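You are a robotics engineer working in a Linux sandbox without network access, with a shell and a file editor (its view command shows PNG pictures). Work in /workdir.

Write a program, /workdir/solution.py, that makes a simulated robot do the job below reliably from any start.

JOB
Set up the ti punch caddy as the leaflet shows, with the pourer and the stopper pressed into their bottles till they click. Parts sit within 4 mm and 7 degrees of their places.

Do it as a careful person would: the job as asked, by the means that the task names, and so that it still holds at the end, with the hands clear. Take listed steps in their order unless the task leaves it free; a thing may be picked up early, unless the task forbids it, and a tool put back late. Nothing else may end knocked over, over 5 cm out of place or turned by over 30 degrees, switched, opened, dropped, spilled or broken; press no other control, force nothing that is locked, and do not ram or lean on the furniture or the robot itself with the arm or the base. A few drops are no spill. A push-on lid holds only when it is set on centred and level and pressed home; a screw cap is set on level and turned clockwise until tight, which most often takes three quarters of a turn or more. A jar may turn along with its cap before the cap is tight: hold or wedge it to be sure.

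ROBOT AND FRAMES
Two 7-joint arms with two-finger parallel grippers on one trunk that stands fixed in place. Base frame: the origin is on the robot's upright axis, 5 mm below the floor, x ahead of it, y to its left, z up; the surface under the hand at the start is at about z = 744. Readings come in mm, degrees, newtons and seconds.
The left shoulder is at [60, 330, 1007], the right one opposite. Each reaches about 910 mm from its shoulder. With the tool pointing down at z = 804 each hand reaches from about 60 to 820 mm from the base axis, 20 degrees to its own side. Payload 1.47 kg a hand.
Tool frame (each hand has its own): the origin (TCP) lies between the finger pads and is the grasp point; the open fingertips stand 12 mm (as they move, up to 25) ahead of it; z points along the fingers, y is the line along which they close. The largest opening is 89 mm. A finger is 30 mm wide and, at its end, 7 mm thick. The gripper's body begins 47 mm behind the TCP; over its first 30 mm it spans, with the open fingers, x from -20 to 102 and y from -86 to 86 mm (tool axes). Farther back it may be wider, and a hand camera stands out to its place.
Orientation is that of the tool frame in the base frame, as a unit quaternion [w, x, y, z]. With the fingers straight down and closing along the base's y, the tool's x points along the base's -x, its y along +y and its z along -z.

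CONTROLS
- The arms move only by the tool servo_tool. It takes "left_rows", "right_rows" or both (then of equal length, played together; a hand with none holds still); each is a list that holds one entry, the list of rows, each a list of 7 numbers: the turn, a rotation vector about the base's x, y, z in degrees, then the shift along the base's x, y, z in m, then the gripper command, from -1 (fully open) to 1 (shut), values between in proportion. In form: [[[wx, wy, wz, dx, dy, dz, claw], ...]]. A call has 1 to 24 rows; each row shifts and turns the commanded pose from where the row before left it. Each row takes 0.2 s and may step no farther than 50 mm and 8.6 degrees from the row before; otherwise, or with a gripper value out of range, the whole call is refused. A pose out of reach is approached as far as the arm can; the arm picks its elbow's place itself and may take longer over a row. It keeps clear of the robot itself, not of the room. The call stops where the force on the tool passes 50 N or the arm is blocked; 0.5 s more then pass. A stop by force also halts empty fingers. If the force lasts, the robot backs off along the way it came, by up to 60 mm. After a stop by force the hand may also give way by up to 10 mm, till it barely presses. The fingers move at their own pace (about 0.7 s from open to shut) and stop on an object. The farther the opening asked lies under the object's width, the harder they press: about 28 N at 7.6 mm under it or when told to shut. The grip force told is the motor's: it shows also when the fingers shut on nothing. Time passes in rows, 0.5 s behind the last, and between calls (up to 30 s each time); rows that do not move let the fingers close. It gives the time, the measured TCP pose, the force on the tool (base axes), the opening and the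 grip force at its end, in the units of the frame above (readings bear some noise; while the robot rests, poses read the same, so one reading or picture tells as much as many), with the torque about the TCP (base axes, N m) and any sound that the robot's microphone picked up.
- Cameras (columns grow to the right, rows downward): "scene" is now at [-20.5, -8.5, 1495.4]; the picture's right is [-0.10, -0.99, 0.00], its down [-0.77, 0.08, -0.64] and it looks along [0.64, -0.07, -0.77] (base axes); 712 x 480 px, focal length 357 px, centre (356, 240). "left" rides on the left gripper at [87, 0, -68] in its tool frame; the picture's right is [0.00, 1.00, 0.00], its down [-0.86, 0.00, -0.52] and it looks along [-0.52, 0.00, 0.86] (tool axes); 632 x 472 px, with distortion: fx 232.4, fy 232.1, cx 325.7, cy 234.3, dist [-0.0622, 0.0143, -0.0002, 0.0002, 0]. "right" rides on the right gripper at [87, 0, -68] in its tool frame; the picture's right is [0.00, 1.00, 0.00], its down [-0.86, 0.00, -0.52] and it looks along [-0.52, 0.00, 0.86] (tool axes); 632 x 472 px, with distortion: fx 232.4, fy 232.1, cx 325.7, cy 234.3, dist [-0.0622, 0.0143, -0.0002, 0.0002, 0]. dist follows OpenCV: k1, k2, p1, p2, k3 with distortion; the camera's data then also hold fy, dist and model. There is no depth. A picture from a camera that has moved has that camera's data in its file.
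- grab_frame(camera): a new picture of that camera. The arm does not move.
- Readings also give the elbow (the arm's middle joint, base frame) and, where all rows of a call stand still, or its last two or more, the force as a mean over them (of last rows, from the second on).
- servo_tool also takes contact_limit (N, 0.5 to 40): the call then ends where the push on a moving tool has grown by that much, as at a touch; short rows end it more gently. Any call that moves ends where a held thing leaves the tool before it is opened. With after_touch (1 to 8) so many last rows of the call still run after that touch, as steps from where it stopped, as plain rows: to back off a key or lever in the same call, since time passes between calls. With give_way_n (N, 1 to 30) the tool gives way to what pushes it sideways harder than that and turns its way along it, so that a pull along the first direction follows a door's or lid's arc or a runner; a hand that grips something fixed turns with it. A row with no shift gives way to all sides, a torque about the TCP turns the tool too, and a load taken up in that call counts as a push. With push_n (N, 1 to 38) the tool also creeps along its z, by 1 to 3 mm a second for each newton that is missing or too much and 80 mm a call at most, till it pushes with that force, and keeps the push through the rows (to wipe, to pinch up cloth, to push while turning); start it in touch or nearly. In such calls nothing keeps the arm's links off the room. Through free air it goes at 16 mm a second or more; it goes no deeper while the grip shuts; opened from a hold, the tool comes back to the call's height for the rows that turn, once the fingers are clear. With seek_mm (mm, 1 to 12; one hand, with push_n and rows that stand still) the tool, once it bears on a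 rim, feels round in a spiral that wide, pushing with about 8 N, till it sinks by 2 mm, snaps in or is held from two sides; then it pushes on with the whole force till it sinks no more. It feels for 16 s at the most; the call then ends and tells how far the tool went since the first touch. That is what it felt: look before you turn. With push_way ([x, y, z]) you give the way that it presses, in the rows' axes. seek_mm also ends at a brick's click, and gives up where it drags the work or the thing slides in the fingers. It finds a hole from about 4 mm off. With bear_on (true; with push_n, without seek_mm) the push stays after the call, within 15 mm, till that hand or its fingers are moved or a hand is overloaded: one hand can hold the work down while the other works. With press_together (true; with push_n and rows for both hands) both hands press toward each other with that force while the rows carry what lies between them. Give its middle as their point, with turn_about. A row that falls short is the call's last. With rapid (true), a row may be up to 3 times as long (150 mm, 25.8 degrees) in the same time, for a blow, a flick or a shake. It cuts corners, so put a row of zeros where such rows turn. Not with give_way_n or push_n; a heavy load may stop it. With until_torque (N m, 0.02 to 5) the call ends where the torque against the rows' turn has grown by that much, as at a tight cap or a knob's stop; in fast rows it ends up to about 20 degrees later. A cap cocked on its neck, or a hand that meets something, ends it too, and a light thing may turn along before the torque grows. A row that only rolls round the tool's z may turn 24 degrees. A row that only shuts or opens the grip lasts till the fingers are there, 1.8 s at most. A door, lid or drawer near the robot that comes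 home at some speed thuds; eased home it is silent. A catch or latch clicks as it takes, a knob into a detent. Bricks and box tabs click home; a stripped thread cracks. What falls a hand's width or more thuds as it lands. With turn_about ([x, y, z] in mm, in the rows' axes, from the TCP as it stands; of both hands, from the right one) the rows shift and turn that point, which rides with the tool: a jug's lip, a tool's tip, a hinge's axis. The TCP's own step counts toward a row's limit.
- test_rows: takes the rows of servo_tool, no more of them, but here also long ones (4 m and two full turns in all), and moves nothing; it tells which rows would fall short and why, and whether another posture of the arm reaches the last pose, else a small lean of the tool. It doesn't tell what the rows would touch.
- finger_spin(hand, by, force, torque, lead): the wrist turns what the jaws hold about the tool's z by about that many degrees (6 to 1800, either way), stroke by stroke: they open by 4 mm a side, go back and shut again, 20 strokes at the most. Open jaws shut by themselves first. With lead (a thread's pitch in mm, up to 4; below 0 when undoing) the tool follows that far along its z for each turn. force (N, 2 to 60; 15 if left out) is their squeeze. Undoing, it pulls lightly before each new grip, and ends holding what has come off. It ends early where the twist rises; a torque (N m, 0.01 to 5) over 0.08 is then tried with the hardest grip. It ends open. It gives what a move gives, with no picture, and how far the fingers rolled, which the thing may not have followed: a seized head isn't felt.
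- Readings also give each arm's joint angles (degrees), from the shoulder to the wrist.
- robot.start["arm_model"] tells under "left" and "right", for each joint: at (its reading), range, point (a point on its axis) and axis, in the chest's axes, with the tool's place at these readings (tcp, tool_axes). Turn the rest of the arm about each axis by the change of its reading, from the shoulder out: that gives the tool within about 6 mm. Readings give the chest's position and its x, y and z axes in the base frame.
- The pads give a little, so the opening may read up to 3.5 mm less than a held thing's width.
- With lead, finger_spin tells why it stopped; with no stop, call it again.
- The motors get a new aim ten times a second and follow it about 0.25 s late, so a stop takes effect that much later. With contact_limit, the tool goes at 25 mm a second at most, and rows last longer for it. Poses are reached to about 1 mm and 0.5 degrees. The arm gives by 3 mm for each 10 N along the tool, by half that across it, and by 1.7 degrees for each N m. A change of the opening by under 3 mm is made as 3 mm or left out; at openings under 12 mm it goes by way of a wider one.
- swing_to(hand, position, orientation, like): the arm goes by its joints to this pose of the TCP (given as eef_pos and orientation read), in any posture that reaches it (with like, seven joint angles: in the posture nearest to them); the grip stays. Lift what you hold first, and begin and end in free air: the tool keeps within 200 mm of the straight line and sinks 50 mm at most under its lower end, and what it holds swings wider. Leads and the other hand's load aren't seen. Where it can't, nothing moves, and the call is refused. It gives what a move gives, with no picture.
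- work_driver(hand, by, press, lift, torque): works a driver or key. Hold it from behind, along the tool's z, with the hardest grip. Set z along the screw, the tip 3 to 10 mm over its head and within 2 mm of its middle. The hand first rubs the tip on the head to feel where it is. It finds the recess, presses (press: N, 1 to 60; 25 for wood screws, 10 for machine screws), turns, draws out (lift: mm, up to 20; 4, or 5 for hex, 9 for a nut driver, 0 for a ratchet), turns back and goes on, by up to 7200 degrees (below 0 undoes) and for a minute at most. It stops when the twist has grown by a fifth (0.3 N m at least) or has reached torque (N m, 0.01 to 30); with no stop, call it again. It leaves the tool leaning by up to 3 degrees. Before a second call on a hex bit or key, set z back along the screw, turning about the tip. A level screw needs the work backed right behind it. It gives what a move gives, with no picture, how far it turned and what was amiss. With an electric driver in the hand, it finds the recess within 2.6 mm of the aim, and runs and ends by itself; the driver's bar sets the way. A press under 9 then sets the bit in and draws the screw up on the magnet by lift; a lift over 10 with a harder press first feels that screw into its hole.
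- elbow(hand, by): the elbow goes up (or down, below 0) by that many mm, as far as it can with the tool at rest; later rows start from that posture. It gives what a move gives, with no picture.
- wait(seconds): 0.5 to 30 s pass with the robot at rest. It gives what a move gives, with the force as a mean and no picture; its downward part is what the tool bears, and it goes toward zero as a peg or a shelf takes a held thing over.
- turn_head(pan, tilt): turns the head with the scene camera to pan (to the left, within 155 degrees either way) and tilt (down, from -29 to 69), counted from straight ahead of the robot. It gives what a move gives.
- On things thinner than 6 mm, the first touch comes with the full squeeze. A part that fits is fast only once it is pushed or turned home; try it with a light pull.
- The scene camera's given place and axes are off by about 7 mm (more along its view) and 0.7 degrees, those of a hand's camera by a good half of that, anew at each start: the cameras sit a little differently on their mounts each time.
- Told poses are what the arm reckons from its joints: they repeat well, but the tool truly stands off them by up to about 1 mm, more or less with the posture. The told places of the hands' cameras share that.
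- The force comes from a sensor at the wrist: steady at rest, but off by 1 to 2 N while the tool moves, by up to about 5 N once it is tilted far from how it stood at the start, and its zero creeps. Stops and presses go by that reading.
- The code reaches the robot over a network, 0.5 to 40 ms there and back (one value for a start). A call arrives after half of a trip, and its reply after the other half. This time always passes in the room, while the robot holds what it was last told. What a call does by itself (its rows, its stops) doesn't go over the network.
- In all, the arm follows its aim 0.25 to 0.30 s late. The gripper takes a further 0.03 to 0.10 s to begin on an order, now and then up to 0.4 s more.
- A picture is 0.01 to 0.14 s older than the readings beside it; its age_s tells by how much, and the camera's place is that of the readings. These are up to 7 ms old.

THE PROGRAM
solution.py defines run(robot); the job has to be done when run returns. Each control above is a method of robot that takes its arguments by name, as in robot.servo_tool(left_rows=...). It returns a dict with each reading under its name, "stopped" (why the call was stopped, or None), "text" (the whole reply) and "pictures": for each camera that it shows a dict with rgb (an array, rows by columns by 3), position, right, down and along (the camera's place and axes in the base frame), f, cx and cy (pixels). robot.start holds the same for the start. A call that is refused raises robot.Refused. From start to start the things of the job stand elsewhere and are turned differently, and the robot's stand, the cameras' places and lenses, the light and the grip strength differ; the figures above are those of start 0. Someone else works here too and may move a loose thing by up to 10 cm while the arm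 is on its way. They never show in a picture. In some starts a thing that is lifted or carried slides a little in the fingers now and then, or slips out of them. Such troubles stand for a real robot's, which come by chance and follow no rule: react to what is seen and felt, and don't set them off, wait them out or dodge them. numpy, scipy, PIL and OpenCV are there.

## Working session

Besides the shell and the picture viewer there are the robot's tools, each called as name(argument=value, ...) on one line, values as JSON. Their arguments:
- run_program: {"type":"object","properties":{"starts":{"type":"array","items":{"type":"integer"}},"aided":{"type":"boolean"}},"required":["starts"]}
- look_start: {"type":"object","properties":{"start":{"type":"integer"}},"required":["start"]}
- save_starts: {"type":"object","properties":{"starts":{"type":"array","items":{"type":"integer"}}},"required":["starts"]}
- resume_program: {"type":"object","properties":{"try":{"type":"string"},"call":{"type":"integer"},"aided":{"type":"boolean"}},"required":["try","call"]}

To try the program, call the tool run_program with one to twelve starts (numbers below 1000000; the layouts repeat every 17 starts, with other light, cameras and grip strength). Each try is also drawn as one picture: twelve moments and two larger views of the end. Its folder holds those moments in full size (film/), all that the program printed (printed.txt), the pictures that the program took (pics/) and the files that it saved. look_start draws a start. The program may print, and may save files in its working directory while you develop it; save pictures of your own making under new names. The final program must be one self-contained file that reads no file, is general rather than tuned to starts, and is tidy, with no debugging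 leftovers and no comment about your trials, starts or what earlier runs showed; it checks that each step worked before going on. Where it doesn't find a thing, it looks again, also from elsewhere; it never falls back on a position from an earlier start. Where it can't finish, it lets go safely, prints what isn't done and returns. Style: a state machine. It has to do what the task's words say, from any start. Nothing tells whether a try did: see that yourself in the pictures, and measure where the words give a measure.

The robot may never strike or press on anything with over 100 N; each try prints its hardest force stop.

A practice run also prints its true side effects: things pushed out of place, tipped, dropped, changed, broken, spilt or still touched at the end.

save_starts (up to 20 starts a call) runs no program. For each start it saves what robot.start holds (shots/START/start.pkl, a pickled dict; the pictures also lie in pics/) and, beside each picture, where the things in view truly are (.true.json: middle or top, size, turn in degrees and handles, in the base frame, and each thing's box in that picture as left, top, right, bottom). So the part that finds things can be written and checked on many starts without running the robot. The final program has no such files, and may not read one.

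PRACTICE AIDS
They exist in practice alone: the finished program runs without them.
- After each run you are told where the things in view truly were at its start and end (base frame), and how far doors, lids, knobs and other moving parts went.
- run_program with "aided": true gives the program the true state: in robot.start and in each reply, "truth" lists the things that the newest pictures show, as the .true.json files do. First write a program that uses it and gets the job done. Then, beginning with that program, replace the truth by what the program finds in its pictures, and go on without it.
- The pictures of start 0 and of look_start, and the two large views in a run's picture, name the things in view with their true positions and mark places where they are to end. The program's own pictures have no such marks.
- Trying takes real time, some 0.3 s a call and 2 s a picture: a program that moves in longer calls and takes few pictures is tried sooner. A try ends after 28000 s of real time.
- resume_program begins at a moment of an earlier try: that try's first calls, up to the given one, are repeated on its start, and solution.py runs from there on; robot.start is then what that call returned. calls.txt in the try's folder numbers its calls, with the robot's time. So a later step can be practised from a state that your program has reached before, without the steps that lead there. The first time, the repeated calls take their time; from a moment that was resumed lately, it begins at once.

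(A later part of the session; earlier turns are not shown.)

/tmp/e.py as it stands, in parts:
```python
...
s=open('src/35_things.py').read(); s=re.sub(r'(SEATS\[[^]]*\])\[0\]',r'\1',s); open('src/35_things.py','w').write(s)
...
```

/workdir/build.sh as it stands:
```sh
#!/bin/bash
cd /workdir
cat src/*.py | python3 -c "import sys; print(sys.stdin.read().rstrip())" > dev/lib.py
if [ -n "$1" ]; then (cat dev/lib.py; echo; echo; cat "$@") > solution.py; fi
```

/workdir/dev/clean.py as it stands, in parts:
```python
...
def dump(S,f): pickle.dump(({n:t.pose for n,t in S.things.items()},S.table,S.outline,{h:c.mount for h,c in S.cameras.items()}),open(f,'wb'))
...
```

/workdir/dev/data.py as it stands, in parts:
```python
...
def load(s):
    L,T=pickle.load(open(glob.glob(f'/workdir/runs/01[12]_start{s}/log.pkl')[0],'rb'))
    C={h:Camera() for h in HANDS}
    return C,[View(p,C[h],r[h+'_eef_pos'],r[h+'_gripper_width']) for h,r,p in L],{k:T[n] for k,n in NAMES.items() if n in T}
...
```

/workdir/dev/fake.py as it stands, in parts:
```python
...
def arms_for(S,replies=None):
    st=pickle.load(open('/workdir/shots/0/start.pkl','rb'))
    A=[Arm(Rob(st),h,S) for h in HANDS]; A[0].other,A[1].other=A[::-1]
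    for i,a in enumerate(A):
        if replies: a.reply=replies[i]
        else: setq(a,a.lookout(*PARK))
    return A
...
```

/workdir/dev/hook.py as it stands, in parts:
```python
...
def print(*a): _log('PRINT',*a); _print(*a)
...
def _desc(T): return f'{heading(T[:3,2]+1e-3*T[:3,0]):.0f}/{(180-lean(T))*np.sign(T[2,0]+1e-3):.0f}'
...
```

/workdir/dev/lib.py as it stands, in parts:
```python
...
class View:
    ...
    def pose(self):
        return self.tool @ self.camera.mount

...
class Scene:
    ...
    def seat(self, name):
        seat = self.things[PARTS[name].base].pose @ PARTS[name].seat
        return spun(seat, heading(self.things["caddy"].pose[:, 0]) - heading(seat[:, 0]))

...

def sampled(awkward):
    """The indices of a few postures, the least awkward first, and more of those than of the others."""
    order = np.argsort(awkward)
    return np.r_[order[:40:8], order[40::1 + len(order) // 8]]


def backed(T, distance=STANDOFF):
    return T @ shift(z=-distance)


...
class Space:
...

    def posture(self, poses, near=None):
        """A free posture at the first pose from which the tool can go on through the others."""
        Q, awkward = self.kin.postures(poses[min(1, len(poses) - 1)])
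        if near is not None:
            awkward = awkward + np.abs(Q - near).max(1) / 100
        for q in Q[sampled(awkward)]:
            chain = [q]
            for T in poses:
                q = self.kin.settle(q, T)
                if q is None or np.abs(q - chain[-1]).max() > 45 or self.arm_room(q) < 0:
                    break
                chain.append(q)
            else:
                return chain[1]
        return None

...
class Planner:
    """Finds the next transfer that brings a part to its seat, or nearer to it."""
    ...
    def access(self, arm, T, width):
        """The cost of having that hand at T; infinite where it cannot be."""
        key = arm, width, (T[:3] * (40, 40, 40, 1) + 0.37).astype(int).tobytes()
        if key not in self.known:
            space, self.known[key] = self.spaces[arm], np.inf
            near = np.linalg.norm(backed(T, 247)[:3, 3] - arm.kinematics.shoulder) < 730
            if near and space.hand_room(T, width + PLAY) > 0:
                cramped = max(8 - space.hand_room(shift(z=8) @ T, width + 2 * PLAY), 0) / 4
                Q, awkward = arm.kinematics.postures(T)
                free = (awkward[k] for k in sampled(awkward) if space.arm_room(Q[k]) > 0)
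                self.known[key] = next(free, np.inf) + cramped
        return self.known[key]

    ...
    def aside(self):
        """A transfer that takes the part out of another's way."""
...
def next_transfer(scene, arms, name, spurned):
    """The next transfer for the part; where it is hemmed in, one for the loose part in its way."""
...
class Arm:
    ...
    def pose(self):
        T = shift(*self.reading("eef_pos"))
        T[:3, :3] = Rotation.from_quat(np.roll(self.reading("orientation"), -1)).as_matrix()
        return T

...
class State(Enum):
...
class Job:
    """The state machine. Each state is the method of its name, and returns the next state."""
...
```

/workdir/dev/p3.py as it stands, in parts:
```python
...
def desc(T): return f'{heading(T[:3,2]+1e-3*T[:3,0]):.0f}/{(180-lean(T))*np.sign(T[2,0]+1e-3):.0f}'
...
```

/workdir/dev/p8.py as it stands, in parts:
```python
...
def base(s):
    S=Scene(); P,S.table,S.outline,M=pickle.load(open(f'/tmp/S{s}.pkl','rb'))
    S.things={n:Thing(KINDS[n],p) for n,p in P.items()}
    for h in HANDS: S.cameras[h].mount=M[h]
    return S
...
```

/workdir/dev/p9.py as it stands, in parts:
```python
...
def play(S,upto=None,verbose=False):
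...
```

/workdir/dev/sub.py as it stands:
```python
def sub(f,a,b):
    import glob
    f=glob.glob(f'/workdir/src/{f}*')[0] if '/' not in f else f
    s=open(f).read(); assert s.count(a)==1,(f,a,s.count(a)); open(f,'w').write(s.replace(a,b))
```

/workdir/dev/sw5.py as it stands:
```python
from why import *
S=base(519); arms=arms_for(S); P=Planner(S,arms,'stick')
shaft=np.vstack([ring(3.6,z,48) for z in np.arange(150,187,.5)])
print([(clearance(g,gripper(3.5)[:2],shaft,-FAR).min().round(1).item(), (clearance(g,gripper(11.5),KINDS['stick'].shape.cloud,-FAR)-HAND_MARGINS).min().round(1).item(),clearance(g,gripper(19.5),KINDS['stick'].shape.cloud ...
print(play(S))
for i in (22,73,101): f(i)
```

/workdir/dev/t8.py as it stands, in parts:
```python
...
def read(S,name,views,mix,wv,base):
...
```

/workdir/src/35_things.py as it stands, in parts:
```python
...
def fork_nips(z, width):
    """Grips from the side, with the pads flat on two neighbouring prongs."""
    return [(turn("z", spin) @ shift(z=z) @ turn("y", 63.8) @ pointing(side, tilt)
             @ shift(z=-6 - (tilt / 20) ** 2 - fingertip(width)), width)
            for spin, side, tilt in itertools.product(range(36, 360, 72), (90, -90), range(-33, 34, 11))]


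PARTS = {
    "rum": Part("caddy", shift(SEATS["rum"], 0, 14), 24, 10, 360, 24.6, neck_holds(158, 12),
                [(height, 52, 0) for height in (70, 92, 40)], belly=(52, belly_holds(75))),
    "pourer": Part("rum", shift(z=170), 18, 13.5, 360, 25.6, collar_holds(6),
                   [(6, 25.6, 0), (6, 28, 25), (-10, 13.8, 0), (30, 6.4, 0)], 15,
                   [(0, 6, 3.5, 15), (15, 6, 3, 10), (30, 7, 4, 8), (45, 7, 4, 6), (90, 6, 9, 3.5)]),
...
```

```bash
cd /workdir && export OMP_NUM_THREADS=1 OPENBLAS_NUM_THREADS=1 && sed -i 's/range(-33, 34, 11))\]/range(-44, 45, 11))]/' src/35_things.py && ./build.sh && cd dev && cat >> sw5.py <<'E'
S=base(519)
for n in PARTS:
    if n!='stick': S.things[n].pose=S.seat(n)
t=next_transfer(S,arms_for(S),'stick',()); print(desc(t.source@t.grasp),[i for i,(g,w) in enumerate(P.part.nips) if np.allclose(g,t.grasp)],t.posture,t.target[:3,3])
E
timeout 570 python3 sw5.py; cd ..; sed -n 590,600p runs/052_start519/log.txt | cut -c1-150; sed -n 338,352p runs/052_start519/calls.txt
```

```text
[(7.3, -1.0, 2.1), (5.2, -0.9, 2.1), (3.7, 0.1, 2.8), (2.8, 1.9, 4.2), (2.6, 2.3, 6.2), (2.8, 1.6, 4.0), (3.7, -0.1, 2.8)]
(False, 11, 'rum: R0 | pour: R5t R1 | syru: L0 | stop: R4t L0 | lime: L0 | glas: R0 | stic: R15t R3s L1')
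ok  22 L5 9 moves 26s rum: MOVE stick L1 | pour: R5s L0 | syru: R1 | stop: R1 | lime: R1 | glas: R0 | stic: L1
ok  73 L5 10 moves 41s rum: L0 | pour: L10t R4s L0 | syru: R0 | stop: L0 | lime: L4 | glas: R0 | stic: R12t R1
BAD 101 L16 10 moves 90s rum: R3t L0 | pour: R7t L4s L0 | syru: L0 | stop: L6t L1 | lime: L1 | glas: L0 | stic: NONE
32/48 [53] [  1.6  56.6  23.2  81.5  21.3  -1.6 -15.5] [ 471.3 -316.2  751.9]
[337 479s] RELEASE glass
[338 481s]     servo r [0. 0. 0.]  p [600.8, 214.6, 844.5] f [-1.2, -0.9, 0.0] w 72.0 g 0 
[339 482s]     servo r [-3.5 -2.7 14.4]  p [597.6, 212.0, 858.2] f [-1.3, -0.3, -0.3] w 72.0 g 0 
[340 483s]     servo r [-7.6 -6.8 38. ]  p [590.3, 204.7, 897.1] f [-0.9, -0.1, 0.1] w 72.0 g 0 
[340 483s] INSPECT glass
[342 484s]   fit 256 glass [58] d [ 0.3  0.4 -0.1 -0.   0.   0. ] met 0.74 ev 0.21 TRUE-err [ 0.4  0.3 -0. ] yaw 71 tilt 0/0
[342 484s] CHOOSE glass
[342 484s] PLAN stick
[342 484s] PRINT plan: no way found to set the stick
[342 484s] RECOVER stick
[343 488s] SURVEY stick
338 480.8 s servo_tool
339 481.7 s servo_tool
340 482.9 s servo_tool
341 483.9 s wait
342 483.9 s grab_frame
343 487.5 s wait
344 490.3 s swing_to
345 491.7 s swing_to
346 493.8 s servo_tool
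347 494.9 s wait
348 494.9 s grab_frame
349 496.1 s swing_to
350 497.1 s wait
351 497.1 s grab_frame
352 498.9 s swing_to
```

```bash
cd /workdir && cat > dev/nip.py <<'E'
# practice: move the stick by its prongs only
def _c(s):
    s.name='stick'; return State.PLAN
Job.choose=_c
_rg=np.random.default_rng(5); _ALL=PARTS['stick'].nips
def _p(s):
    if s.visits[State.PLAN,'stick']>6: return State.FINISH
    for k in range(6):
        P=Planner(s.scene,s.arms,'stick',s.spurned); P.holds=lambda p:[]; P.pinches=lambda r:[]
        rg=np.random.default_rng(int(abs(P.pose[0,3])*100)+k)
        PARTS['stick'].nips=[n for n in _ALL if rg.random()<.15*(k+1)+.11*(k==5)]
        t=P.aside()
        if t: break
    else: return State.FINISH
    s.transfer=t; i=[i for i,(g,w) in enumerate(_ALL) if np.allclose(g,t.grasp)][0]
    print('nip',i,'tilt',i%9*11-44,_desc(t.source@t.grasp),t.arm.hand); return State.REACH
Job.plan=_p
E
./build.sh dev/hook.py dev/nip.py
```

```text
(no output)
```

run_program(starts=[519,0,3], aided=true)

```text
start 519: the program ran to its end; ended at 43 s after 34 calls; force stops 0; side effects: none; picture: runs/054_start519/film.png
truly, at the start (base frame, mm): punch caddy middle [591.0, 126.0, 767.0], turned 83.0 degrees; small rum bottle middle [817.0, -198.0, 833.0], turned 24.0 degrees; small syrup bottle middle [745.0, 211.0, 810.0], turned 116.0 degrees; serving lime middle [612.0, 384.0, 760.0], turned 30.0 degrees; small punch glass middle [618.0, -132.0, 783.0], turned 1.0 degrees; forked swizzle stick middle [855.0, 27.0, 757.0], turned -80.0 degrees; rum pourer middle [674.0, -201.0, 760.0], turned -75.0 degrees; syrup stopper middle [737.0, -182.0, 760.0], turned -102.0 degrees; leaflet middle [362.0, 9.0, 881.0], turned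 92.0 degrees
truly, at the end (base frame, mm): punch caddy middle [591.0, 126.0, 767.0], turned 83.0 degrees; small rum bottle middle [817.0, -198.0, 833.0], turned 24.0 degrees; small syrup bottle middle [745.0, 211.0, 810.0], turned 116.0 degrees; serving lime middle [612.0, 384.0, 760.0], turned 30.0 degrees; small punch glass middle [618.0, -132.0, 783.0], turned 1.0 degrees; forked swizzle stick middle [855.0, 27.0, 757.0], turned -80.0 degrees; rum pourer middle [674.0, -201.0, 760.0], turned -75.0 degrees; syrup stopper middle [737.0, -182.0, 760.0], turned -102.0 degrees
Not done: the rum is not in its seat; the pourer is not in its seat; the syrup is not in its seat; the stopper is not in its seat; the lime is not in its seat; the glass is not in its seat; the stick is not in its seat.
time 42 calls 34 pics 10 cpu 26

start 0: the program ran to its end; ended at 303 s after 188 calls; force stops 0; side effects: none; picture: runs/054_start0/film.png
truly, at the start (base frame, mm): punch caddy middle [635.0, 257.0, 763.0], turned -82.0 degrees; small rum bottle middle [726.0, 35.0, 829.0], turned 84.0 degrees; small syrup bottle middle [743.0, -349.0, 807.0], turned 85.0 degrees; serving lime middle [459.0, -286.0, 756.0], turned 174.0 degrees; small punch glass middle [426.0, 87.0, 779.0], turned -135.0 degrees; forked swizzle stick middle [633.0, -396.0, 753.0], turned 77.0 degrees; rum pourer middle [632.0, -189.0, 756.0], turned 176.0 degrees; syrup stopper middle [787.0, -282.0, 756.0], turned -145.0 degrees; drying block middle [703.0, -119.0, 759.0], turned -119.0 degrees
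truly, at the end (base frame, mm): punch caddy middle [635.0, 257.0, 763.0], turned -82.0 degrees; small rum bottle middle [726.0, 35.0, 829.0], turned 84.0 degrees; small syrup bottle middle [743.0, -349.0, 807.0], turned 85.0 degrees; serving lime middle [459.0, -286.0, 756.0], turned 174.0 degrees; small punch glass middle [426.0, 87.0, 779.0], turned -135.0 degrees; forked swizzle stick middle [576.0, -396.0, 753.0], turned 45.0 degrees; rum pourer middle [632.0, -189.0, 756.0], turned 176.0 degrees; syrup stopper middle [787.0, -282.0, 756.0], turned -145.0 degrees
nip 42 tilt 22 -57/31 right
nip 39 tilt -11 -11/-25 right
nip 43 tilt 33 -88/-19 right
nip 47 tilt -22 -73/24 left
lift: the stick has left the grip
nip 44 tilt 44 -10/19 right
nip 19 tilt -33 -16/19 right
Not done: the rum is not in its seat; the pourer is not in its seat; the syrup is not in its seat; the stopper is not in its seat; the lime is not in its seat; the glass is not in its seat; the stick is not in its seat.
time 303 calls 188 pics 41 cpu 167

start 3: the program ran to its end; ended at 346 s after 220 calls; force stops 0; side effects: none; picture: runs/054_start3/film.png
truly, at the start (base frame, mm): punch caddy middle [675.0, 57.0, 760.0], turned -94.0 degrees; small rum bottle middle [705.0, 321.0, 826.0], turned 154.0 degrees; small syrup bottle middle [509.0, -133.0, 804.0], turned -99.0 degrees; serving lime middle [614.0, -255.0, 754.0], turned 93.0 degrees; small punch glass middle [522.0, 252.0, 777.0], turned 145.0 degrees; forked swizzle stick middle [407.0, 151.0, 751.0], turned 11.0 degrees; rum pourer middle [755.0, -120.0, 754.0], turned 40.0 degrees; syrup stopper middle [587.0, -61.0, 753.0], turned 77.0 degrees; drying block middle [543.0, 70.0, 756.0], turned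 -87.0 degrees
truly, at the end (base frame, mm): punch caddy middle [675.0, 57.0, 760.0], turned -94.0 degrees; small rum bottle middle [705.0, 321.0, 826.0], turned 154.0 degrees; small syrup bottle middle [509.0, -133.0, 804.0], turned -99.0 degrees; serving lime middle [614.0, -255.0, 754.0], turned 93.0 degrees; small punch glass middle [522.0, 252.0, 777.0], turned 145.0 degrees; forked swizzle stick middle [553.0, -400.0, 750.0], turned 153.0 degrees; rum pourer middle [755.0, -120.0, 754.0], turned 40.0 degrees; syrup stopper middle [587.0, -61.0, 753.0], turned 77.0 degrees
nip 31 tilt 0 63/-42 left
nip 40 tilt 0 -22/-42 right
reach: the right arm did not arrive (None)
nip 22 tilt 0 82/42 right
nip 22 tilt 0 67/42 right
nip 34 tilt 33 -45/-19 right
nip 35 tilt 44 41/19 right
Not done: the rum is not in its seat; the pourer is not in its seat; the syrup is not in its seat; the stopper is not in its seat; the lime is not in its seat; the glass is not in its seat; the stick is not in its seat.
time 346 calls 220 pics 40 cpu 198
```

```bash
cd /workdir && for s in 0 3; do grep -B1 -A2 "LIFT stick" runs/054_start$s/log.txt | grep -v "LIFT\|^--" | cut -c1-150; done; grep -h -A1 "LAY stick" runs/054_start[03]/log.txt | grep fit | cut -c1-150; grep -B9 "did not arrive" runs/054_start3/log.txt | cut -c1-220
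```

```text
[41 79s]     servo r [0. 0. 0.]  p [645.4, -296.4, 787.9] f [0.2, -0.1, 0.1] w 3.8 g 25 
[42 81s]     servo r [ 0.2 -0.2 63.3]  p [644.5, -296.1, 850.7] f [0.0, 0.0, -0.2] w 3.8 g 26 
[44 82s]   fit 45 stick [11] d [0.1 0.2 0.1 0.1 0.3 0.1] met 0.98 ev 0.87 TRUE-err [1.1 1.2 2.5] yaw 2 tilt 86/86
[63 109s]     servo r [0. 0. 0.]  p [338.0, 239.0, 787.7] f [-0.1, 0.4, 0.5] w 3.8 g 26 
[64 111s]     servo r [-0. -0. 62.]  p [337.4, 239.3, 850.9] f [0.1, 0.0, 0.0] w 3.8 g 26 
[66 112s]   fit 88 stick [15] d [-0.4  0.3 -0.4  0.4  0.3  0.1] met 0.94 ev 0.43 TRUE-err [0.2 1.  1.7] yaw -1 tilt 86/86
[84 138s]     servo r [0. 0. 0.]  p [570.7, -297.2, 788.8] f [0.4, 0.2, 0.0] w 3.8 g 26 
[85 140s]     servo r [-0.1 -0.5 62.3]  p [570.6, -297.9, 850.8] f [0.2, 0.0, -0.1] w 3.8 g 25 
[87 141s]   fit 110 stick [19] d [ 0.   0.  -0.2  0.1 -0.6 -0.1] met 0.87 ev 0.77 TRUE-err [-0.2 -0.1  1.1] yaw 172 tilt 87/87
[108 174s]     servo l [0. 0. 0.]  p [408.4, -20.8, 786.8] f [0.1, 0.2, -0.3] w 3.8 g 26 
[109 176s]     servo l [-0.2  0.6 62.9]  p [407.7, -19.7, 825.6] f [-0.1, 0.0, -0.4] w 0.0 g 23 stopped in row 6 (left hand): the held thing left the 
[109 176s] PRINT lift: the stick has left the grip
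[152 256s]     servo r [0. 0. 0.]  p [389.5, -42.5, 790.5] f [0.1, 0.0, 0.3] w 3.8 g 26 
[153 259s]     servo r [ 1.2  0.5 62.1]  p [390.8, -41.5, 853.5] f [0.6, 0.2, 0.2] w 3.8 g 26 
[155 260s]   fit 190 stick [34] d [-0.2 -0.1 -0.1 -0.2  0.2 -0.1] met 0.87 ev 0.82 TRUE-err [-0.3  1.3  1.2] yaw 177 tilt 87/87
[173 284s]     servo r [0. 0. 0.]  p [339.1, 285.5, 788.1] f [0.4, 0.1, 1.4] w 3.8 g 26 
[174 286s]     servo r [ 0.1 -0.5 61.7]  p [339.8, 284.3, 849.5] f [0.3, 0.0, -0.1] w 3.8 g 25 
[176 287s]   fit 231 stick [38] d [ 0.9 -1.1  0.9 -0.  -0.1 -0.1] met 0.39 ev 0.17 TRUE-err [2.  4.4 1.3] yaw -179 tilt 88/87
[41 84s]     servo l [0. 0. 0.]  p [311.8, 112.5, 777.1] f [-0.2, 0.1, -0.6] w 4.0 g 26 
[42 86s]     servo l [-0.2 -0.2 62. ]  p [311.7, 112.7, 838.5] f [-0.3, 0.5, -0.6] w 4.0 g 26 
[44 87s]   fit 111 stick [11] d [ 0.4 -0.2  0.3 -1.8 -0.4  0.1] met 0.96 ev 0.29 TRUE-err [-0.1 -2.9 -0.1] yaw -95 tilt 87/87
[128 228s]     servo r [0. 0. 0.]  p [317.7, -62.9, 776.5] f [0.6, 0.3, -1.7] w 4.0 g 26 
[129 231s]     servo r [ 0.3  0.3 61.4]  p [315.9, -62.5, 837.9] f [0.5, 0.5, -2.2] w 4.0 g 26 
[131 232s]   fit 261 stick [25] d [ 1.7 -1.8  1.2 -1.6 -1.1 -0.3] met 0.89 ev 0.35 TRUE-err [ 1.2 -0.6 -0.7] yaw -93 tilt 87/88
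[153 260s]     servo r [0. 0. 0.]  p [360.2, 358.4, 777.1] f [0.6, 0.3, -2.1] w 4.0 g 26 
[154 262s]     servo r [-0.4  0.3 62.1]  p [359.3, 358.3, 839.0] f [0.3, 0.5, -2.5] w 4.0 g 25 
[156 263s]   fit 283 stick [29] d [ 0.3 -0.2  0.2 -1.  -0.3  0. ] met 0.69 ev 0.53 TRUE-err [ 2.2 -0.  -0.7] yaw -93 tilt 87/87
[185 301s]     servo r [0. 0. 0.]  p [687.0, -306.0, 786.2] f [0.0, 0.1, -0.3] w 4.0 g 26 
[186 303s]     servo r [-0.4 -0.2 62.4]  p [686.1, -306.0, 848.2] f [0.2, 0.1, -0.5] w 4.0 g 25 
[188 304s]   fit 310 stick [33] d [ 0.1  0.1 -0.2 -0.7  0.7  0.1] met 0.98 ev 0.39 TRUE-err [ 0.4 -1.4  0.2] yaw -94 tilt 87/87
[206 329s]     servo r [0. 0. 0.]  p [709.8, -472.8, 786.8] f [0.3, -0.1, -1.0] w 4.0 g 26 
[207 331s]     servo r [ 0.2 -0.4 61.2]  p [709.8, -473.0, 847.8] f [0.0, 0.5, -0.9] w 4.0 g 25 
[209 332s]   fit 329 stick [37] d [-1.9  1.2  2.6  0.6  0.2  0.4] met 0.80 ev 0.73 TRUE-err [ 1.4 -1.5 -0.3] yaw 177 tilt 88/89
[48 88s]   fit 46 stick [12] d [-0.2  0.6 -0.2 -1.3 -0.3  0.2] met 0.37 ev 0.23 TRUE-err [-0.7  6.5  4.3] yaw -7 tilt 87/85
[70 116s]   fit 89 stick [16] d [-0.   0.3 -0.  -0.  -0.2 -0. ] met 0.85 ev 0.60 TRUE-err [-0.   0.5  1.2] yaw -2 tilt 87/87
[90 144s]   fit 111 stick [20] d [ 0.7  1.1 -1.9 -0.1  0.6  0.3] met 0.67 ev 0.90 TRUE-err [-0.1 -0.8  1.3] yaw 171 tilt 87/86
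[159 264s]   fit 191 stick [35] d [ 0.2 -0.3  0.3  0.1 -0.  -0. ] met 0.94 ev 0.50 TRUE-err [-0.6  1.1  0.9] yaw 177 tilt 87/87
[180 292s]   fit 253 stick [39] d [ 0.3  0.5 -0.8  0.6 -0.5 -0. ] met 0.76 ev 0.62 TRUE-err [0.8 0.7 0.9] yaw 178 tilt 88/87
[47 90s]   fit 113 stick [12] d [-0.5 -0.2 -2.6 -1.4 -0.3  0.1] met 0.53 ev 0.74 TRUE-err [ 0.3 -2.7 -0.4] yaw -121 tilt 87/86
[137 240s]   fit 262 stick [26] d [-0.5  0.2  0.2 -0.4 -0.2  0.1] met 0.75 ev 0.68 TRUE-err [ 1.8 -0.6 -0.4] yaw -91 tilt 87/87
[167 276s]   fit 295 stick [30] d [ 0.3  0.1  0.1 -0.4  0.4  0.1] met 0.98 ev 0.60 TRUE-err [ 1.3 -1.4 -1.1] yaw -90 tilt 88/87
[192 310s]   fit 311 stick [34] d [-0.3 -0.3 -0.5 -0.   0.1  0.1] met 0.95 ev 0.62 TRUE-err [ 0.7 -0.9 -0.7] yaw -94 tilt 88/87
[212 335s]   fit 332 stick [38] d [ 0.3 -0.1  0.2  0.1  0.  -0. ] met 0.87 ev 0.76 TRUE-err [ 1.3 -1.2  0.1] yaw 178 tilt 87/88
[63 123s]     servo r [-118.4   35.7  -86.7]  p [354.7, 56.1, 790.7] f [0.5, 0.6, -2.0] w 19.5 g 0 
[64 124s]     swing r 1.0  p [354.6, 56.3, 791.1] f [-0.4, 0.4, -2.0] w 19.5 g 0 
[65 124s]    test every row is in reach
[66 127s]     servo r [ -66.  -133.3   68.7]  p [289.0, -77.6, 859.5] f [-0.1, 0.3, -1.1] w 19.5 g 0 
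[67 128s]     swing r 6.0  p [289.3, -77.0, 859.9] f [-0.4, 0.5, -1.4] w 19.5 g 0 
[68 128s]    test right hand would fall short: row 3 (row 3: the arm would meet the robot's body; short by 22.0 mm and 7.0 degrees; another posture of the arm reaches t
[69 128s] REFUSED it found no way there; nothing moved [ 136.8   60.2  -73.8  118.2 -158.3  -44.   107.2] [266.6 -26.5 818. ]
[70 130s]     servo r [-22.7  50.5 -41.9]  p [274.1, -34.6, 836.4] f [-0.2, 0.4, -1.6] w 19.5 g 0 
[71 130s] REFUSED it found no way there; nothing moved [ 136.8   60.2  -73.8  118.2 -158.3  -44.   107.2] [266.6 -26.5 818. ]
[71 130s] PRINT reach: the right arm did not arrive (None)
```

```bash
cd /workdir && export OMP_NUM_THREADS=1 OPENBLAS_NUM_THREADS=1 && PYTHONPATH=dev:$PYTHONPATH python3 - <<'E'
from sub import sub
s=open('src/60_plan.py').read()
a=s.index('def sampled('); b=s.index('def backed(')
s=s[:a]+s[b:]
open('src/60_plan.py','w').write(s)
sub('60','''    def posture(self, poses, near=None):''','''    def sampled(self, awkward):
        """The indices of a few of the least awkward postures; with leeway, of some others after them."""
        order = np.argsort(awkward)
        return np.r_[order[:40:8], order[40::1 + len(order) // 8]] if self.leeway else order[:40:8]

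    def posture(self, poses, near=None):''')
sub('60','Q[sampled(awkward)]','Q[self.sampled(awkward)]')
sub('60','in sampled(awkward) if','in space.sampled(awkward) if')
E
./build.sh; cp dev/lib.py solution.py; cd dev; python3 - <<'E'
import pickle
V,F,M,table,outline,final,replies=pickle.load(open('/workdir/runs/036_start103/log.pkl','rb'))
for f in F:
    if len(f[6])==10: break
pickle.dump((f[6],table,outline,M),open('/tmp/S103.pkl','wb'))
print({n:p[:3,3].round() for n,p in f[6].items()})
E
cat > sw5.py <<'E'
from why import *
for s in (519,103): print(play(base(s)),flush=True)
E
timeout 400 python3 sw5.py; timeout 150 python3 why.py 103:glass
```

```text
{'caddy': array([575., 293., 746.]), 'leaflet': array([403., 238., 746.]), 'block': array([797., 391., 747.]), 'rum': array([909., 250., 746.]), 'lime': array([769., 554., 746.]), 'stopper': array([689., 319., 758.]), 'pourer': array([814., 122., 759.]), 'stick': array([701., 523., 750.]), 'glass': array([917., 354., 746.]), 'syrup': array([409., 534., 746.])}
(False, 11, 'rum: R0 | pour: R5t R1 | syru: L0 | stop: R4t L0 | lime: L0 | glas: R0 | stic: R15t R3s L1')
(True, 8, 'rum: L1 | pour: L7t L4s L0 | syru: L0 | stop: L0 | lime: L1 | glas: NONE | stic: L1')
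== 103:glass
glass [916.8 354.4 746.3] 746.2920491693196 head 51 lean 0.0 [575.3 293.1 746.3]
Counter({'far': 574, 'noik': 12}) 38
   -29.2 0.6 7 left 679 -29 -29 -0/45 0 56 [-3.  2. 72.]
   -34.8 -9.3 6 left 685 -35 -99 15/-45 0 56 [-4.  1. 72.]
takes 0  
takes 0  
```

View /workdir/runs/036_start103/film.png

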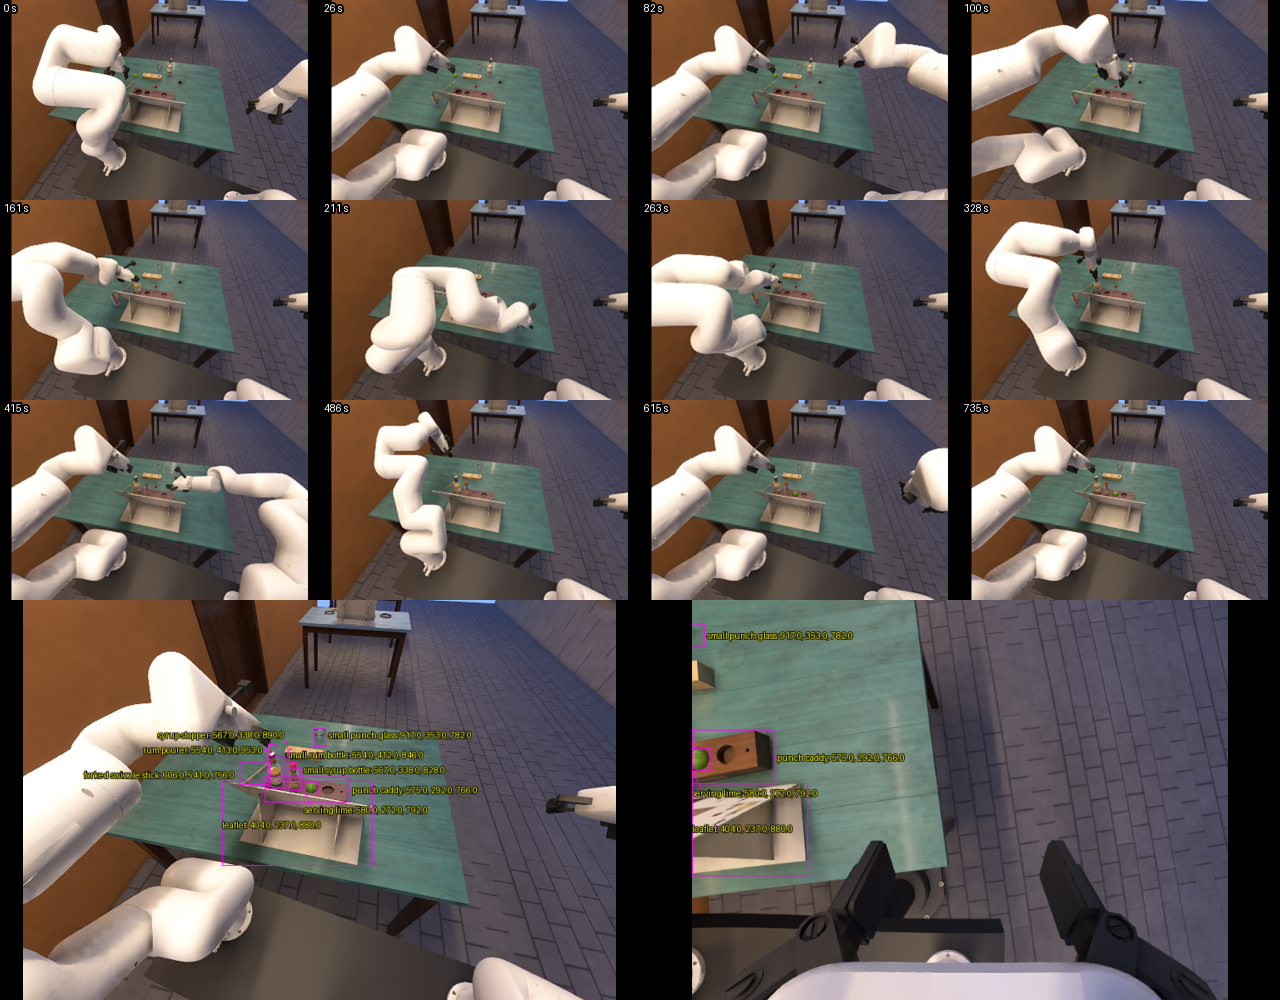

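```bash
cd /workdir && cat dev/drop2.py && ./build.sh dev/hook.py dev/drop2.py && ls runs | grep ^050
```

```text
# practice scenario: open the jaws somewhere on the way, to exercise the recovery
_DROP=dict.fromkeys(PARTS,1)
_travel=Arm.travel
def _t(s,posture,opening=None,held=None):
    if held and _DROP.get(held):
        _DROP[held]-=1; rg=np.random.default_rng()
        load=(KINDS[held].shape,inv(s.pose)@s.scene.things[held].pose)
        Q=[s.joints]+Space(s.scene,s,[held]).way_to(posture,load)
        d=np.cumsum([0]+[np.abs(b-a).max() for a,b in zip(Q,Q[1:])]); u=rg.uniform(0.02,1)*d[-1]
        for k in range(1,len(Q)):
            if d[k]<u: s.assume(Q[k])
            else: s.assume(Q[k-1]+(Q[k]-Q[k-1])*(u-d[k-1])/(d[k]-d[k-1])); break
        P=s.scene.things[held].pose=s.pose@load[1]; s.jaws(s.width+12); s.robot.wait(seconds=0.5)
        s.move(shift(z=30)@s.pose); s.jaws(0)
        raise Trouble(f'practice {held} {P[:3,3].round()} {lean(P):.0f}')
    return _travel(s,posture,opening,held)
Arm.travel=_t
MOST_TROUBLES=24
050_start12
050_start13
050_start2
050_start3
050_start5
050_start6
050_start7
050_start8
```

run_program(starts=[0,4,9,10,11,14,15,16], aided=true)

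```text
start 0: the program ran to its end; ended at 1998 s after 1310 calls; force stops 0; side effects: none; picture: runs/055_start0/film.png
truly, at the start (base frame, mm): punch caddy middle [635.0, 257.0, 763.0], turned -82.0 degrees; small rum bottle middle [726.0, 35.0, 829.0], turned 84.0 degrees; small syrup bottle middle [743.0, -349.0, 807.0], turned 85.0 degrees; serving lime middle [459.0, -286.0, 756.0], turned 174.0 degrees; small punch glass middle [426.0, 87.0, 779.0], turned -135.0 degrees; forked swizzle stick middle [633.0, -396.0, 753.0], turned 77.0 degrees; rum pourer middle [632.0, -189.0, 756.0], turned 176.0 degrees; syrup stopper middle [787.0, -282.0, 756.0], turned -145.0 degrees; drying block middle [703.0, -119.0, 759.0], turned -119.0 degrees
truly, at the end (base frame, mm): punch caddy middle [634.0, 257.0, 763.0], turned -82.0 degrees; small rum bottle middle [616.0, 378.0, 843.0], turned -81.0 degrees; small syrup bottle middle [628.0, 305.0, 825.0], turned -81.0 degrees; serving lime middle [638.0, 237.0, 789.0], turned 86.0 degrees; small punch glass middle [647.0, 169.0, 803.0], turned -130.0 degrees; forked swizzle stick middle [657.0, 115.0, 849.0], turned -79.0 degrees; rum pourer middle [616.0, 379.0, 950.0], turned -82.0 degrees; syrup stopper middle [628.0, 305.0, 887.0], turned -108.0 degrees
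carry: practice rum [643. 204. 848.] 1
carry: practice pourer [ 559. -142.  827.] 88
carry: practice syrup [669.  68. 841.] 3
insert: the syrup does not go in
carry: practice stopper [ 748. -195.  821.] 91
carry: the stopper cannot be set down with this grip
carry: practice lime [ 565. -153.  816.] 6
carry: practice glass [614. 150. 813.] 0
carry: practice stick [705. -18. 815.] 25
The caddy is set up.
time 1998 calls 1310 pics 226 cpu 1505

start 4: the program ran to its end; ended at 2204 s after 1344 calls; force stops 0; side effects: none; picture: runs/055_start4/film.png
truly, at the start (base frame, mm): punch caddy middle [737.0, 133.0, 751.0], turned -81.0 degrees; small rum bottle middle [479.0, 209.0, 817.0], turned 113.0 degrees; small syrup bottle middle [846.0, -127.0, 795.0], turned -90.0 degrees; serving lime middle [571.0, -98.0, 745.0], turned -67.0 degrees; small punch glass middle [547.0, 367.0, 768.0], turned -75.0 degrees; forked swizzle stick middle [445.0, 57.0, 741.0], turned -93.0 degrees; rum pourer middle [632.0, 239.0, 745.0], turned -158.0 degrees; syrup stopper middle [747.0, -162.0, 744.0], turned -127.0 degrees; drying block middle [548.0, 62.0, 747.0], turned -87.0 degrees
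truly, at the end (base frame, mm): punch caddy middle [744.0, 134.0, 751.0], turned -82.0 degrees; small rum bottle middle [728.0, 255.0, 831.0], turned -83.0 degrees; small syrup bottle middle [738.0, 182.0, 813.0], turned -82.0 degrees; serving lime middle [748.0, 113.0, 778.0], turned 155.0 degrees; small punch glass middle [757.0, 45.0, 792.0], turned 126.0 degrees; forked swizzle stick middle [762.0, -8.0, 837.0], turned 134.0 degrees; rum pourer middle [728.0, 256.0, 938.0], turned -83.0 degrees; syrup stopper middle [738.0, 182.0, 875.0], turned 4.0 degrees
carry: practice rum [540. 198. 788.] 5
grasp: the fingers met something on the way to the rum
grasp: the fingers met something on the way to the rum
reach: the rum does not show where it was
grasp: the fingers met something on the way to the rum
grasp: the fingers met something on the way to the rum
carry: the left arm did not arrive (stopped in row 6 (left hand): the held thing left the tool; the commanded pose is now the measured one)
grasp: the fingers met something on the way to the pourer
carry: practice pourer [667. 254. 815.] 83
carry: practice syrup [739. 176. 795.] 0
reach: the syrup does not show where it was
carry: practice stopper [709.  12. 910.] 59
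carry: practice lime [630. -49. 780.] 1
lift: the lime has left the grip
carry: practice glass [710. 104. 843.] 0
carry: practice stick [715.  -5. 798.] 15
The caddy is set up.
time 2204 calls 1344 pics 282 cpu 2283

start 9: the program ran to its end; ended at 1037 s after 605 calls; force stops 0; side effects: none; picture: runs/055_start9/film.png
truly, at the start (base frame, mm): punch caddy middle [759.0, -75.0, 762.0], turned -97.0 degrees; small rum bottle middle [533.0, 249.0, 828.0], turned -156.0 degrees; small syrup bottle middle [606.0, -160.0, 805.0], turned -64.0 degrees; serving lime middle [738.0, -334.0, 755.0], turned -150.0 degrees; small punch glass middle [732.0, 183.0, 778.0], turned -179.0 degrees; forked swizzle stick middle [495.0, 23.0, 752.0], turned 100.0 degrees; rum pourer middle [676.0, 251.0, 755.0], turned 105.0 degrees; syrup stopper middle [613.0, 232.0, 755.0], turned 78.0 degrees; drying block middle [582.0, 19.0, 758.0], turned -90.0 degrees
truly, at the end (base frame, mm): punch caddy middle [759.0, -75.0, 762.0], turned -97.0 degrees; small rum bottle middle [774.0, 46.0, 842.0], turned -97.0 degrees; small syrup bottle middle [867.0, -97.0, 762.0], turned 4.0 degrees; serving lime middle [738.0, -334.0, 755.0], turned -150.0 degrees; small punch glass middle [732.0, 183.0, 778.0], turned -179.0 degrees; forked swizzle stick middle [495.0, 23.0, 752.0], turned 100.0 degrees; rum pourer middle [774.0, 47.0, 949.0], turned -97.0 degrees; syrup stopper middle [613.0, 232.0, 755.0], turned 78.0 degrees
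carry: practice rum [555. 236. 788.] 0
carry: practice pourer [760.  75. 973.] 24
grasp: the fingers met something on the way to the pourer
lift: the pourer has shifted in the grip
carry: practice syrup [730. -79. 818.] 2
plan: no way found to set the syrup
plan: no way found to set the syrup
Not done: the syrup is not in its seat; the stopper is not in its seat; the lime is not in its seat; the glass is not in its seat; the stick is not in its seat.
time 1037 calls 605 pics 129 cpu 969

start 10: the program ran to its end; ended at 260 s after 147 calls; force stops 0; side effects: none; picture: runs/055_start10/film.png
truly, at the start (base frame, mm): punch caddy middle [722.0, -49.0, 765.0], turned -83.0 degrees; small rum bottle middle [505.0, -107.0, 831.0], turned 39.0 degrees; small syrup bottle middle [791.0, -260.0, 809.0], turned 96.0 degrees; serving lime middle [687.0, -303.0, 759.0], turned -116.0 degrees; small punch glass middle [577.0, 240.0, 782.0], turned -117.0 degrees; forked swizzle stick middle [614.0, 81.0, 754.0], turned -147.0 degrees; rum pourer middle [596.0, -163.0, 758.0], turned -171.0 degrees; syrup stopper middle [829.0, -83.0, 758.0], turned -96.0 degrees; drying block middle [618.0, -63.0, 761.0], turned -83.0 degrees
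truly, at the end (base frame, mm): punch caddy middle [722.0, -49.0, 765.0], turned -83.0 degrees; small rum bottle middle [905.0, 117.0, 772.0], turned 168.0 degrees; small syrup bottle middle [791.0, -260.0, 809.0], turned 96.0 degrees; serving lime middle [687.0, -303.0, 759.0], turned -116.0 degrees; small punch glass middle [577.0, 240.0, 782.0], turned -117.0 degrees; forked swizzle stick middle [614.0, 81.0, 754.0], turned -147.0 degrees; rum pourer middle [596.0, -163.0, 758.0], turned -171.0 degrees; syrup stopper middle [829.0, -83.0, 758.0], turned -96.0 degrees
carry: practice rum [688.  47. 816.] 3
plan: no way found to set the rum
plan: no way found to set the rum
Not done: the rum is not in its seat; the pourer is not in its seat; the syrup is not in its seat; the stopper is not in its seat; the lime is not in its seat; the glass is not in its seat; the stick is not in its seat.
time 260 calls 147 pics 42 cpu 587

start 11: the program ran to its end; ended at 1491 s after 933 calls; force stops 0; side effects: punch rum was dropped, not set down; punch syrup was dropped, not set down; picture: runs/055_start11/film.png
truly, at the start (base frame, mm): punch caddy middle [717.0, 96.0, 752.0], turned 87.0 degrees; small rum bottle middle [483.0, 169.0, 818.0], turned -164.0 degrees; small syrup bottle middle [753.0, -214.0, 796.0], turned -58.0 degrees; serving lime middle [396.0, -238.0, 745.0], turned -105.0 degrees; small punch glass middle [605.0, 34.0, 768.0], turned -120.0 degrees; forked swizzle stick middle [625.0, -215.0, 742.0], turned 93.0 degrees; rum pourer middle [495.0, 253.0, 746.0], turned -92.0 degrees; syrup stopper middle [676.0, -189.0, 745.0], turned 168.0 degrees; drying block middle [527.0, -4.0, 748.0], turned -89.0 degrees
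truly, at the end (base frame, mm): punch caddy middle [716.0, 96.0, 752.0], turned 87.0 degrees; small rum bottle middle [709.0, -25.0, 832.0], turned 87.0 degrees; small syrup bottle middle [714.0, 49.0, 814.0], turned 83.0 degrees; serving lime middle [718.0, 117.0, 778.0], turned -46.0 degrees; small punch glass middle [721.0, 186.0, 792.0], turned -84.0 degrees; forked swizzle stick middle [725.0, 242.0, 838.0], turned 14.0 degrees; rum pourer middle [709.0, -26.0, 939.0], turned 89.0 degrees; syrup stopper middle [714.0, 49.0, 876.0], turned 32.0 degrees
carry: practice rum [561. 105. 822.] 0
carry: practice pourer [592. 102. 853.] 58
carry: practice glass [419. 140. 793.] 0
grasp: the fingers met something on the way to the pourer
carry: practice syrup [608. -68. 887.] 0
carry: practice stopper [674.   5. 945.] 11
carry: practice lime [666.  89. 838.] 0
carry: practice stick [ 630. -281.  826.] 86
The caddy is set up.
time 1491 calls 933 pics 187 cpu 984

start 14: the program ran to its end; ended at 1485 s after 1015 calls; force stops 0; side effects: none; picture: runs/055_start14/film.png
truly, at the start (base frame, mm): punch caddy middle [709.0, -40.0, 763.0], turned -96.0 degrees; small rum bottle middle [816.0, -119.0, 829.0], turned 109.0 degrees; small syrup bottle middle [588.0, -250.0, 806.0], turned 175.0 degrees; serving lime middle [650.0, -431.0, 756.0], turned 10.0 degrees; small punch glass middle [555.0, 170.0, 779.0], turned -70.0 degrees; forked swizzle stick middle [635.0, -314.0, 752.0], turned -28.0 degrees; rum pourer middle [756.0, 235.0, 756.0], turned 44.0 degrees; syrup stopper middle [521.0, 9.0, 756.0], turned 17.0 degrees; drying block middle [567.0, 8.0, 759.0], turned -116.0 degrees
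truly, at the end (base frame, mm): punch caddy middle [709.0, -39.0, 763.0], turned -96.0 degrees; small rum bottle middle [723.0, 82.0, 843.0], turned -98.0 degrees; small syrup bottle middle [715.0, 9.0, 824.0], turned -97.0 degrees; serving lime middle [650.0, -431.0, 756.0], turned 10.0 degrees; small punch glass middle [555.0, 170.0, 779.0], turned -70.0 degrees; forked swizzle stick middle [621.0, -339.0, 752.0], turned 60.0 degrees; rum pourer middle [723.0, 83.0, 949.0], turned -94.0 degrees; syrup stopper middle [909.0, 79.0, 754.0], turned -79.0 degrees
carry: practice rum [725.  12. 811.] 6
carry: practice pourer [691. 144. 989.] 37
carry: practice syrup [ 607. -186.  808.] 1
carry: practice stopper [592.   2. 837.] 73
inspect: the stopper does not show in its seat
plan: no way found to set the stopper
plan: no way found to set the stopper
Not done: the stopper is not in its seat; the lime is not in its seat; the glass is not in its seat; the stick is not in its seat.
time 1484 calls 1015 pics 150 cpu 982

start 15: the program ran to its end; ended at 257 s after 146 calls; force stops 0; side effects: none; picture: runs/055_start15/film.png
truly, at the start (base frame, mm): punch caddy middle [711.0, -196.0, 753.0], turned -118.0 degrees; small rum bottle middle [620.0, 173.0, 819.0], turned -142.0 degrees; small syrup bottle middle [610.0, -471.0, 797.0], turned 56.0 degrees; serving lime middle [466.0, -169.0, 746.0], turned -107.0 degrees; small punch glass middle [825.0, 34.0, 769.0], turned -35.0 degrees; forked swizzle stick middle [468.0, -312.0, 743.0], turned -48.0 degrees; rum pourer middle [472.0, -69.0, 747.0], turned -70.0 degrees; syrup stopper middle [537.0, 157.0, 746.0], turned -28.0 degrees; drying block middle [549.0, -114.0, 749.0],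 turned -95.0 degrees
truly, at the end (base frame, mm): punch caddy middle [711.0, -196.0, 753.0], turned -118.0 degrees; small rum bottle middle [842.0, -19.0, 778.0], turned 1.0 degrees; small syrup bottle middle [610.0, -471.0, 797.0], turned 56.0 degrees; serving lime middle [466.0, -169.0, 746.0], turned -107.0 degrees; small punch glass middle [825.0, 34.0, 769.0], turned -35.0 degrees; forked swizzle stick middle [468.0, -312.0, 743.0], turned -48.0 degrees; rum pourer middle [472.0, -69.0, 747.0], turned -70.0 degrees; syrup stopper middle [537.0, 157.0, 746.0], turned -28.0 degrees
carry: practice rum [748. -95. 840.] 0
plan: no way found to set the rum
plan: no way found to set the rum
Not done: the rum is not in its seat; the pourer is not in its seat; the syrup is not in its seat; the stopper is not in its seat; the lime is not in its seat; the glass is not in its seat; the stick is not in its seat.
time 256 calls 146 pics 42 cpu 653

start 16: the program ran to its end; ended at 2015 s after 1327 calls; force stops 0; side effects: none; picture: runs/055_start16/film.png
truly, at the start (base frame, mm): punch caddy middle [649.0, 314.0, 760.0], turned -68.0 degrees; small rum bottle middle [638.0, -34.0, 826.0], turned -132.0 degrees; small syrup bottle middle [701.0, 90.0, 803.0], turned 15.0 degrees; serving lime middle [844.0, 245.0, 753.0], turned 6.0 degrees; small punch glass middle [774.0, -246.0, 776.0], turned 171.0 degrees; forked swizzle stick middle [703.0, -137.0, 749.0], turned 155.0 degrees; rum pourer middle [743.0, 15.0, 753.0], turned -55.0 degrees; syrup stopper middle [923.0, -149.0, 753.0], turned -109.0 degrees; leaflet middle [447.0, 67.0, 873.0], turned 96.0 degrees
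truly, at the end (base frame, mm): punch caddy middle [648.0, 315.0, 760.0], turned -68.0 degrees; small rum bottle middle [603.0, 429.0, 840.0], turned -68.0 degrees; small syrup bottle middle [630.0, 360.0, 821.0], turned -69.0 degrees; serving lime middle [657.0, 296.0, 786.0], turned 0.0 degrees; small punch glass middle [682.0, 231.0, 800.0], turned -64.0 degrees; forked swizzle stick middle [702.0, 181.0, 846.0], turned 150.0 degrees; rum pourer middle [603.0, 430.0, 947.0], turned -66.0 degrees; syrup stopper middle [630.0, 360.0, 883.0], turned -26.0 degrees; leaflet middle [420.0, 56.0, 873.0], turned 88.0 degrees
carry: practice rum [607. 414. 807.] 0
carry: practice pourer [784. 347. 822.] 89
carry: practice syrup [697. 107. 790.] 0
lift: the syrup has left the grip
carry: practice stopper [833. -97. 803.] 92
carry: practice lime [663. 295. 809.] 0
carry: practice glass [ 754. -136.  840.] 0
carry: practice stick [706. 168. 806.] 4
release: the stick did not stay where it was laid
The caddy is set up.
time 2015 calls 1327 pics 226 cpu 1133
```

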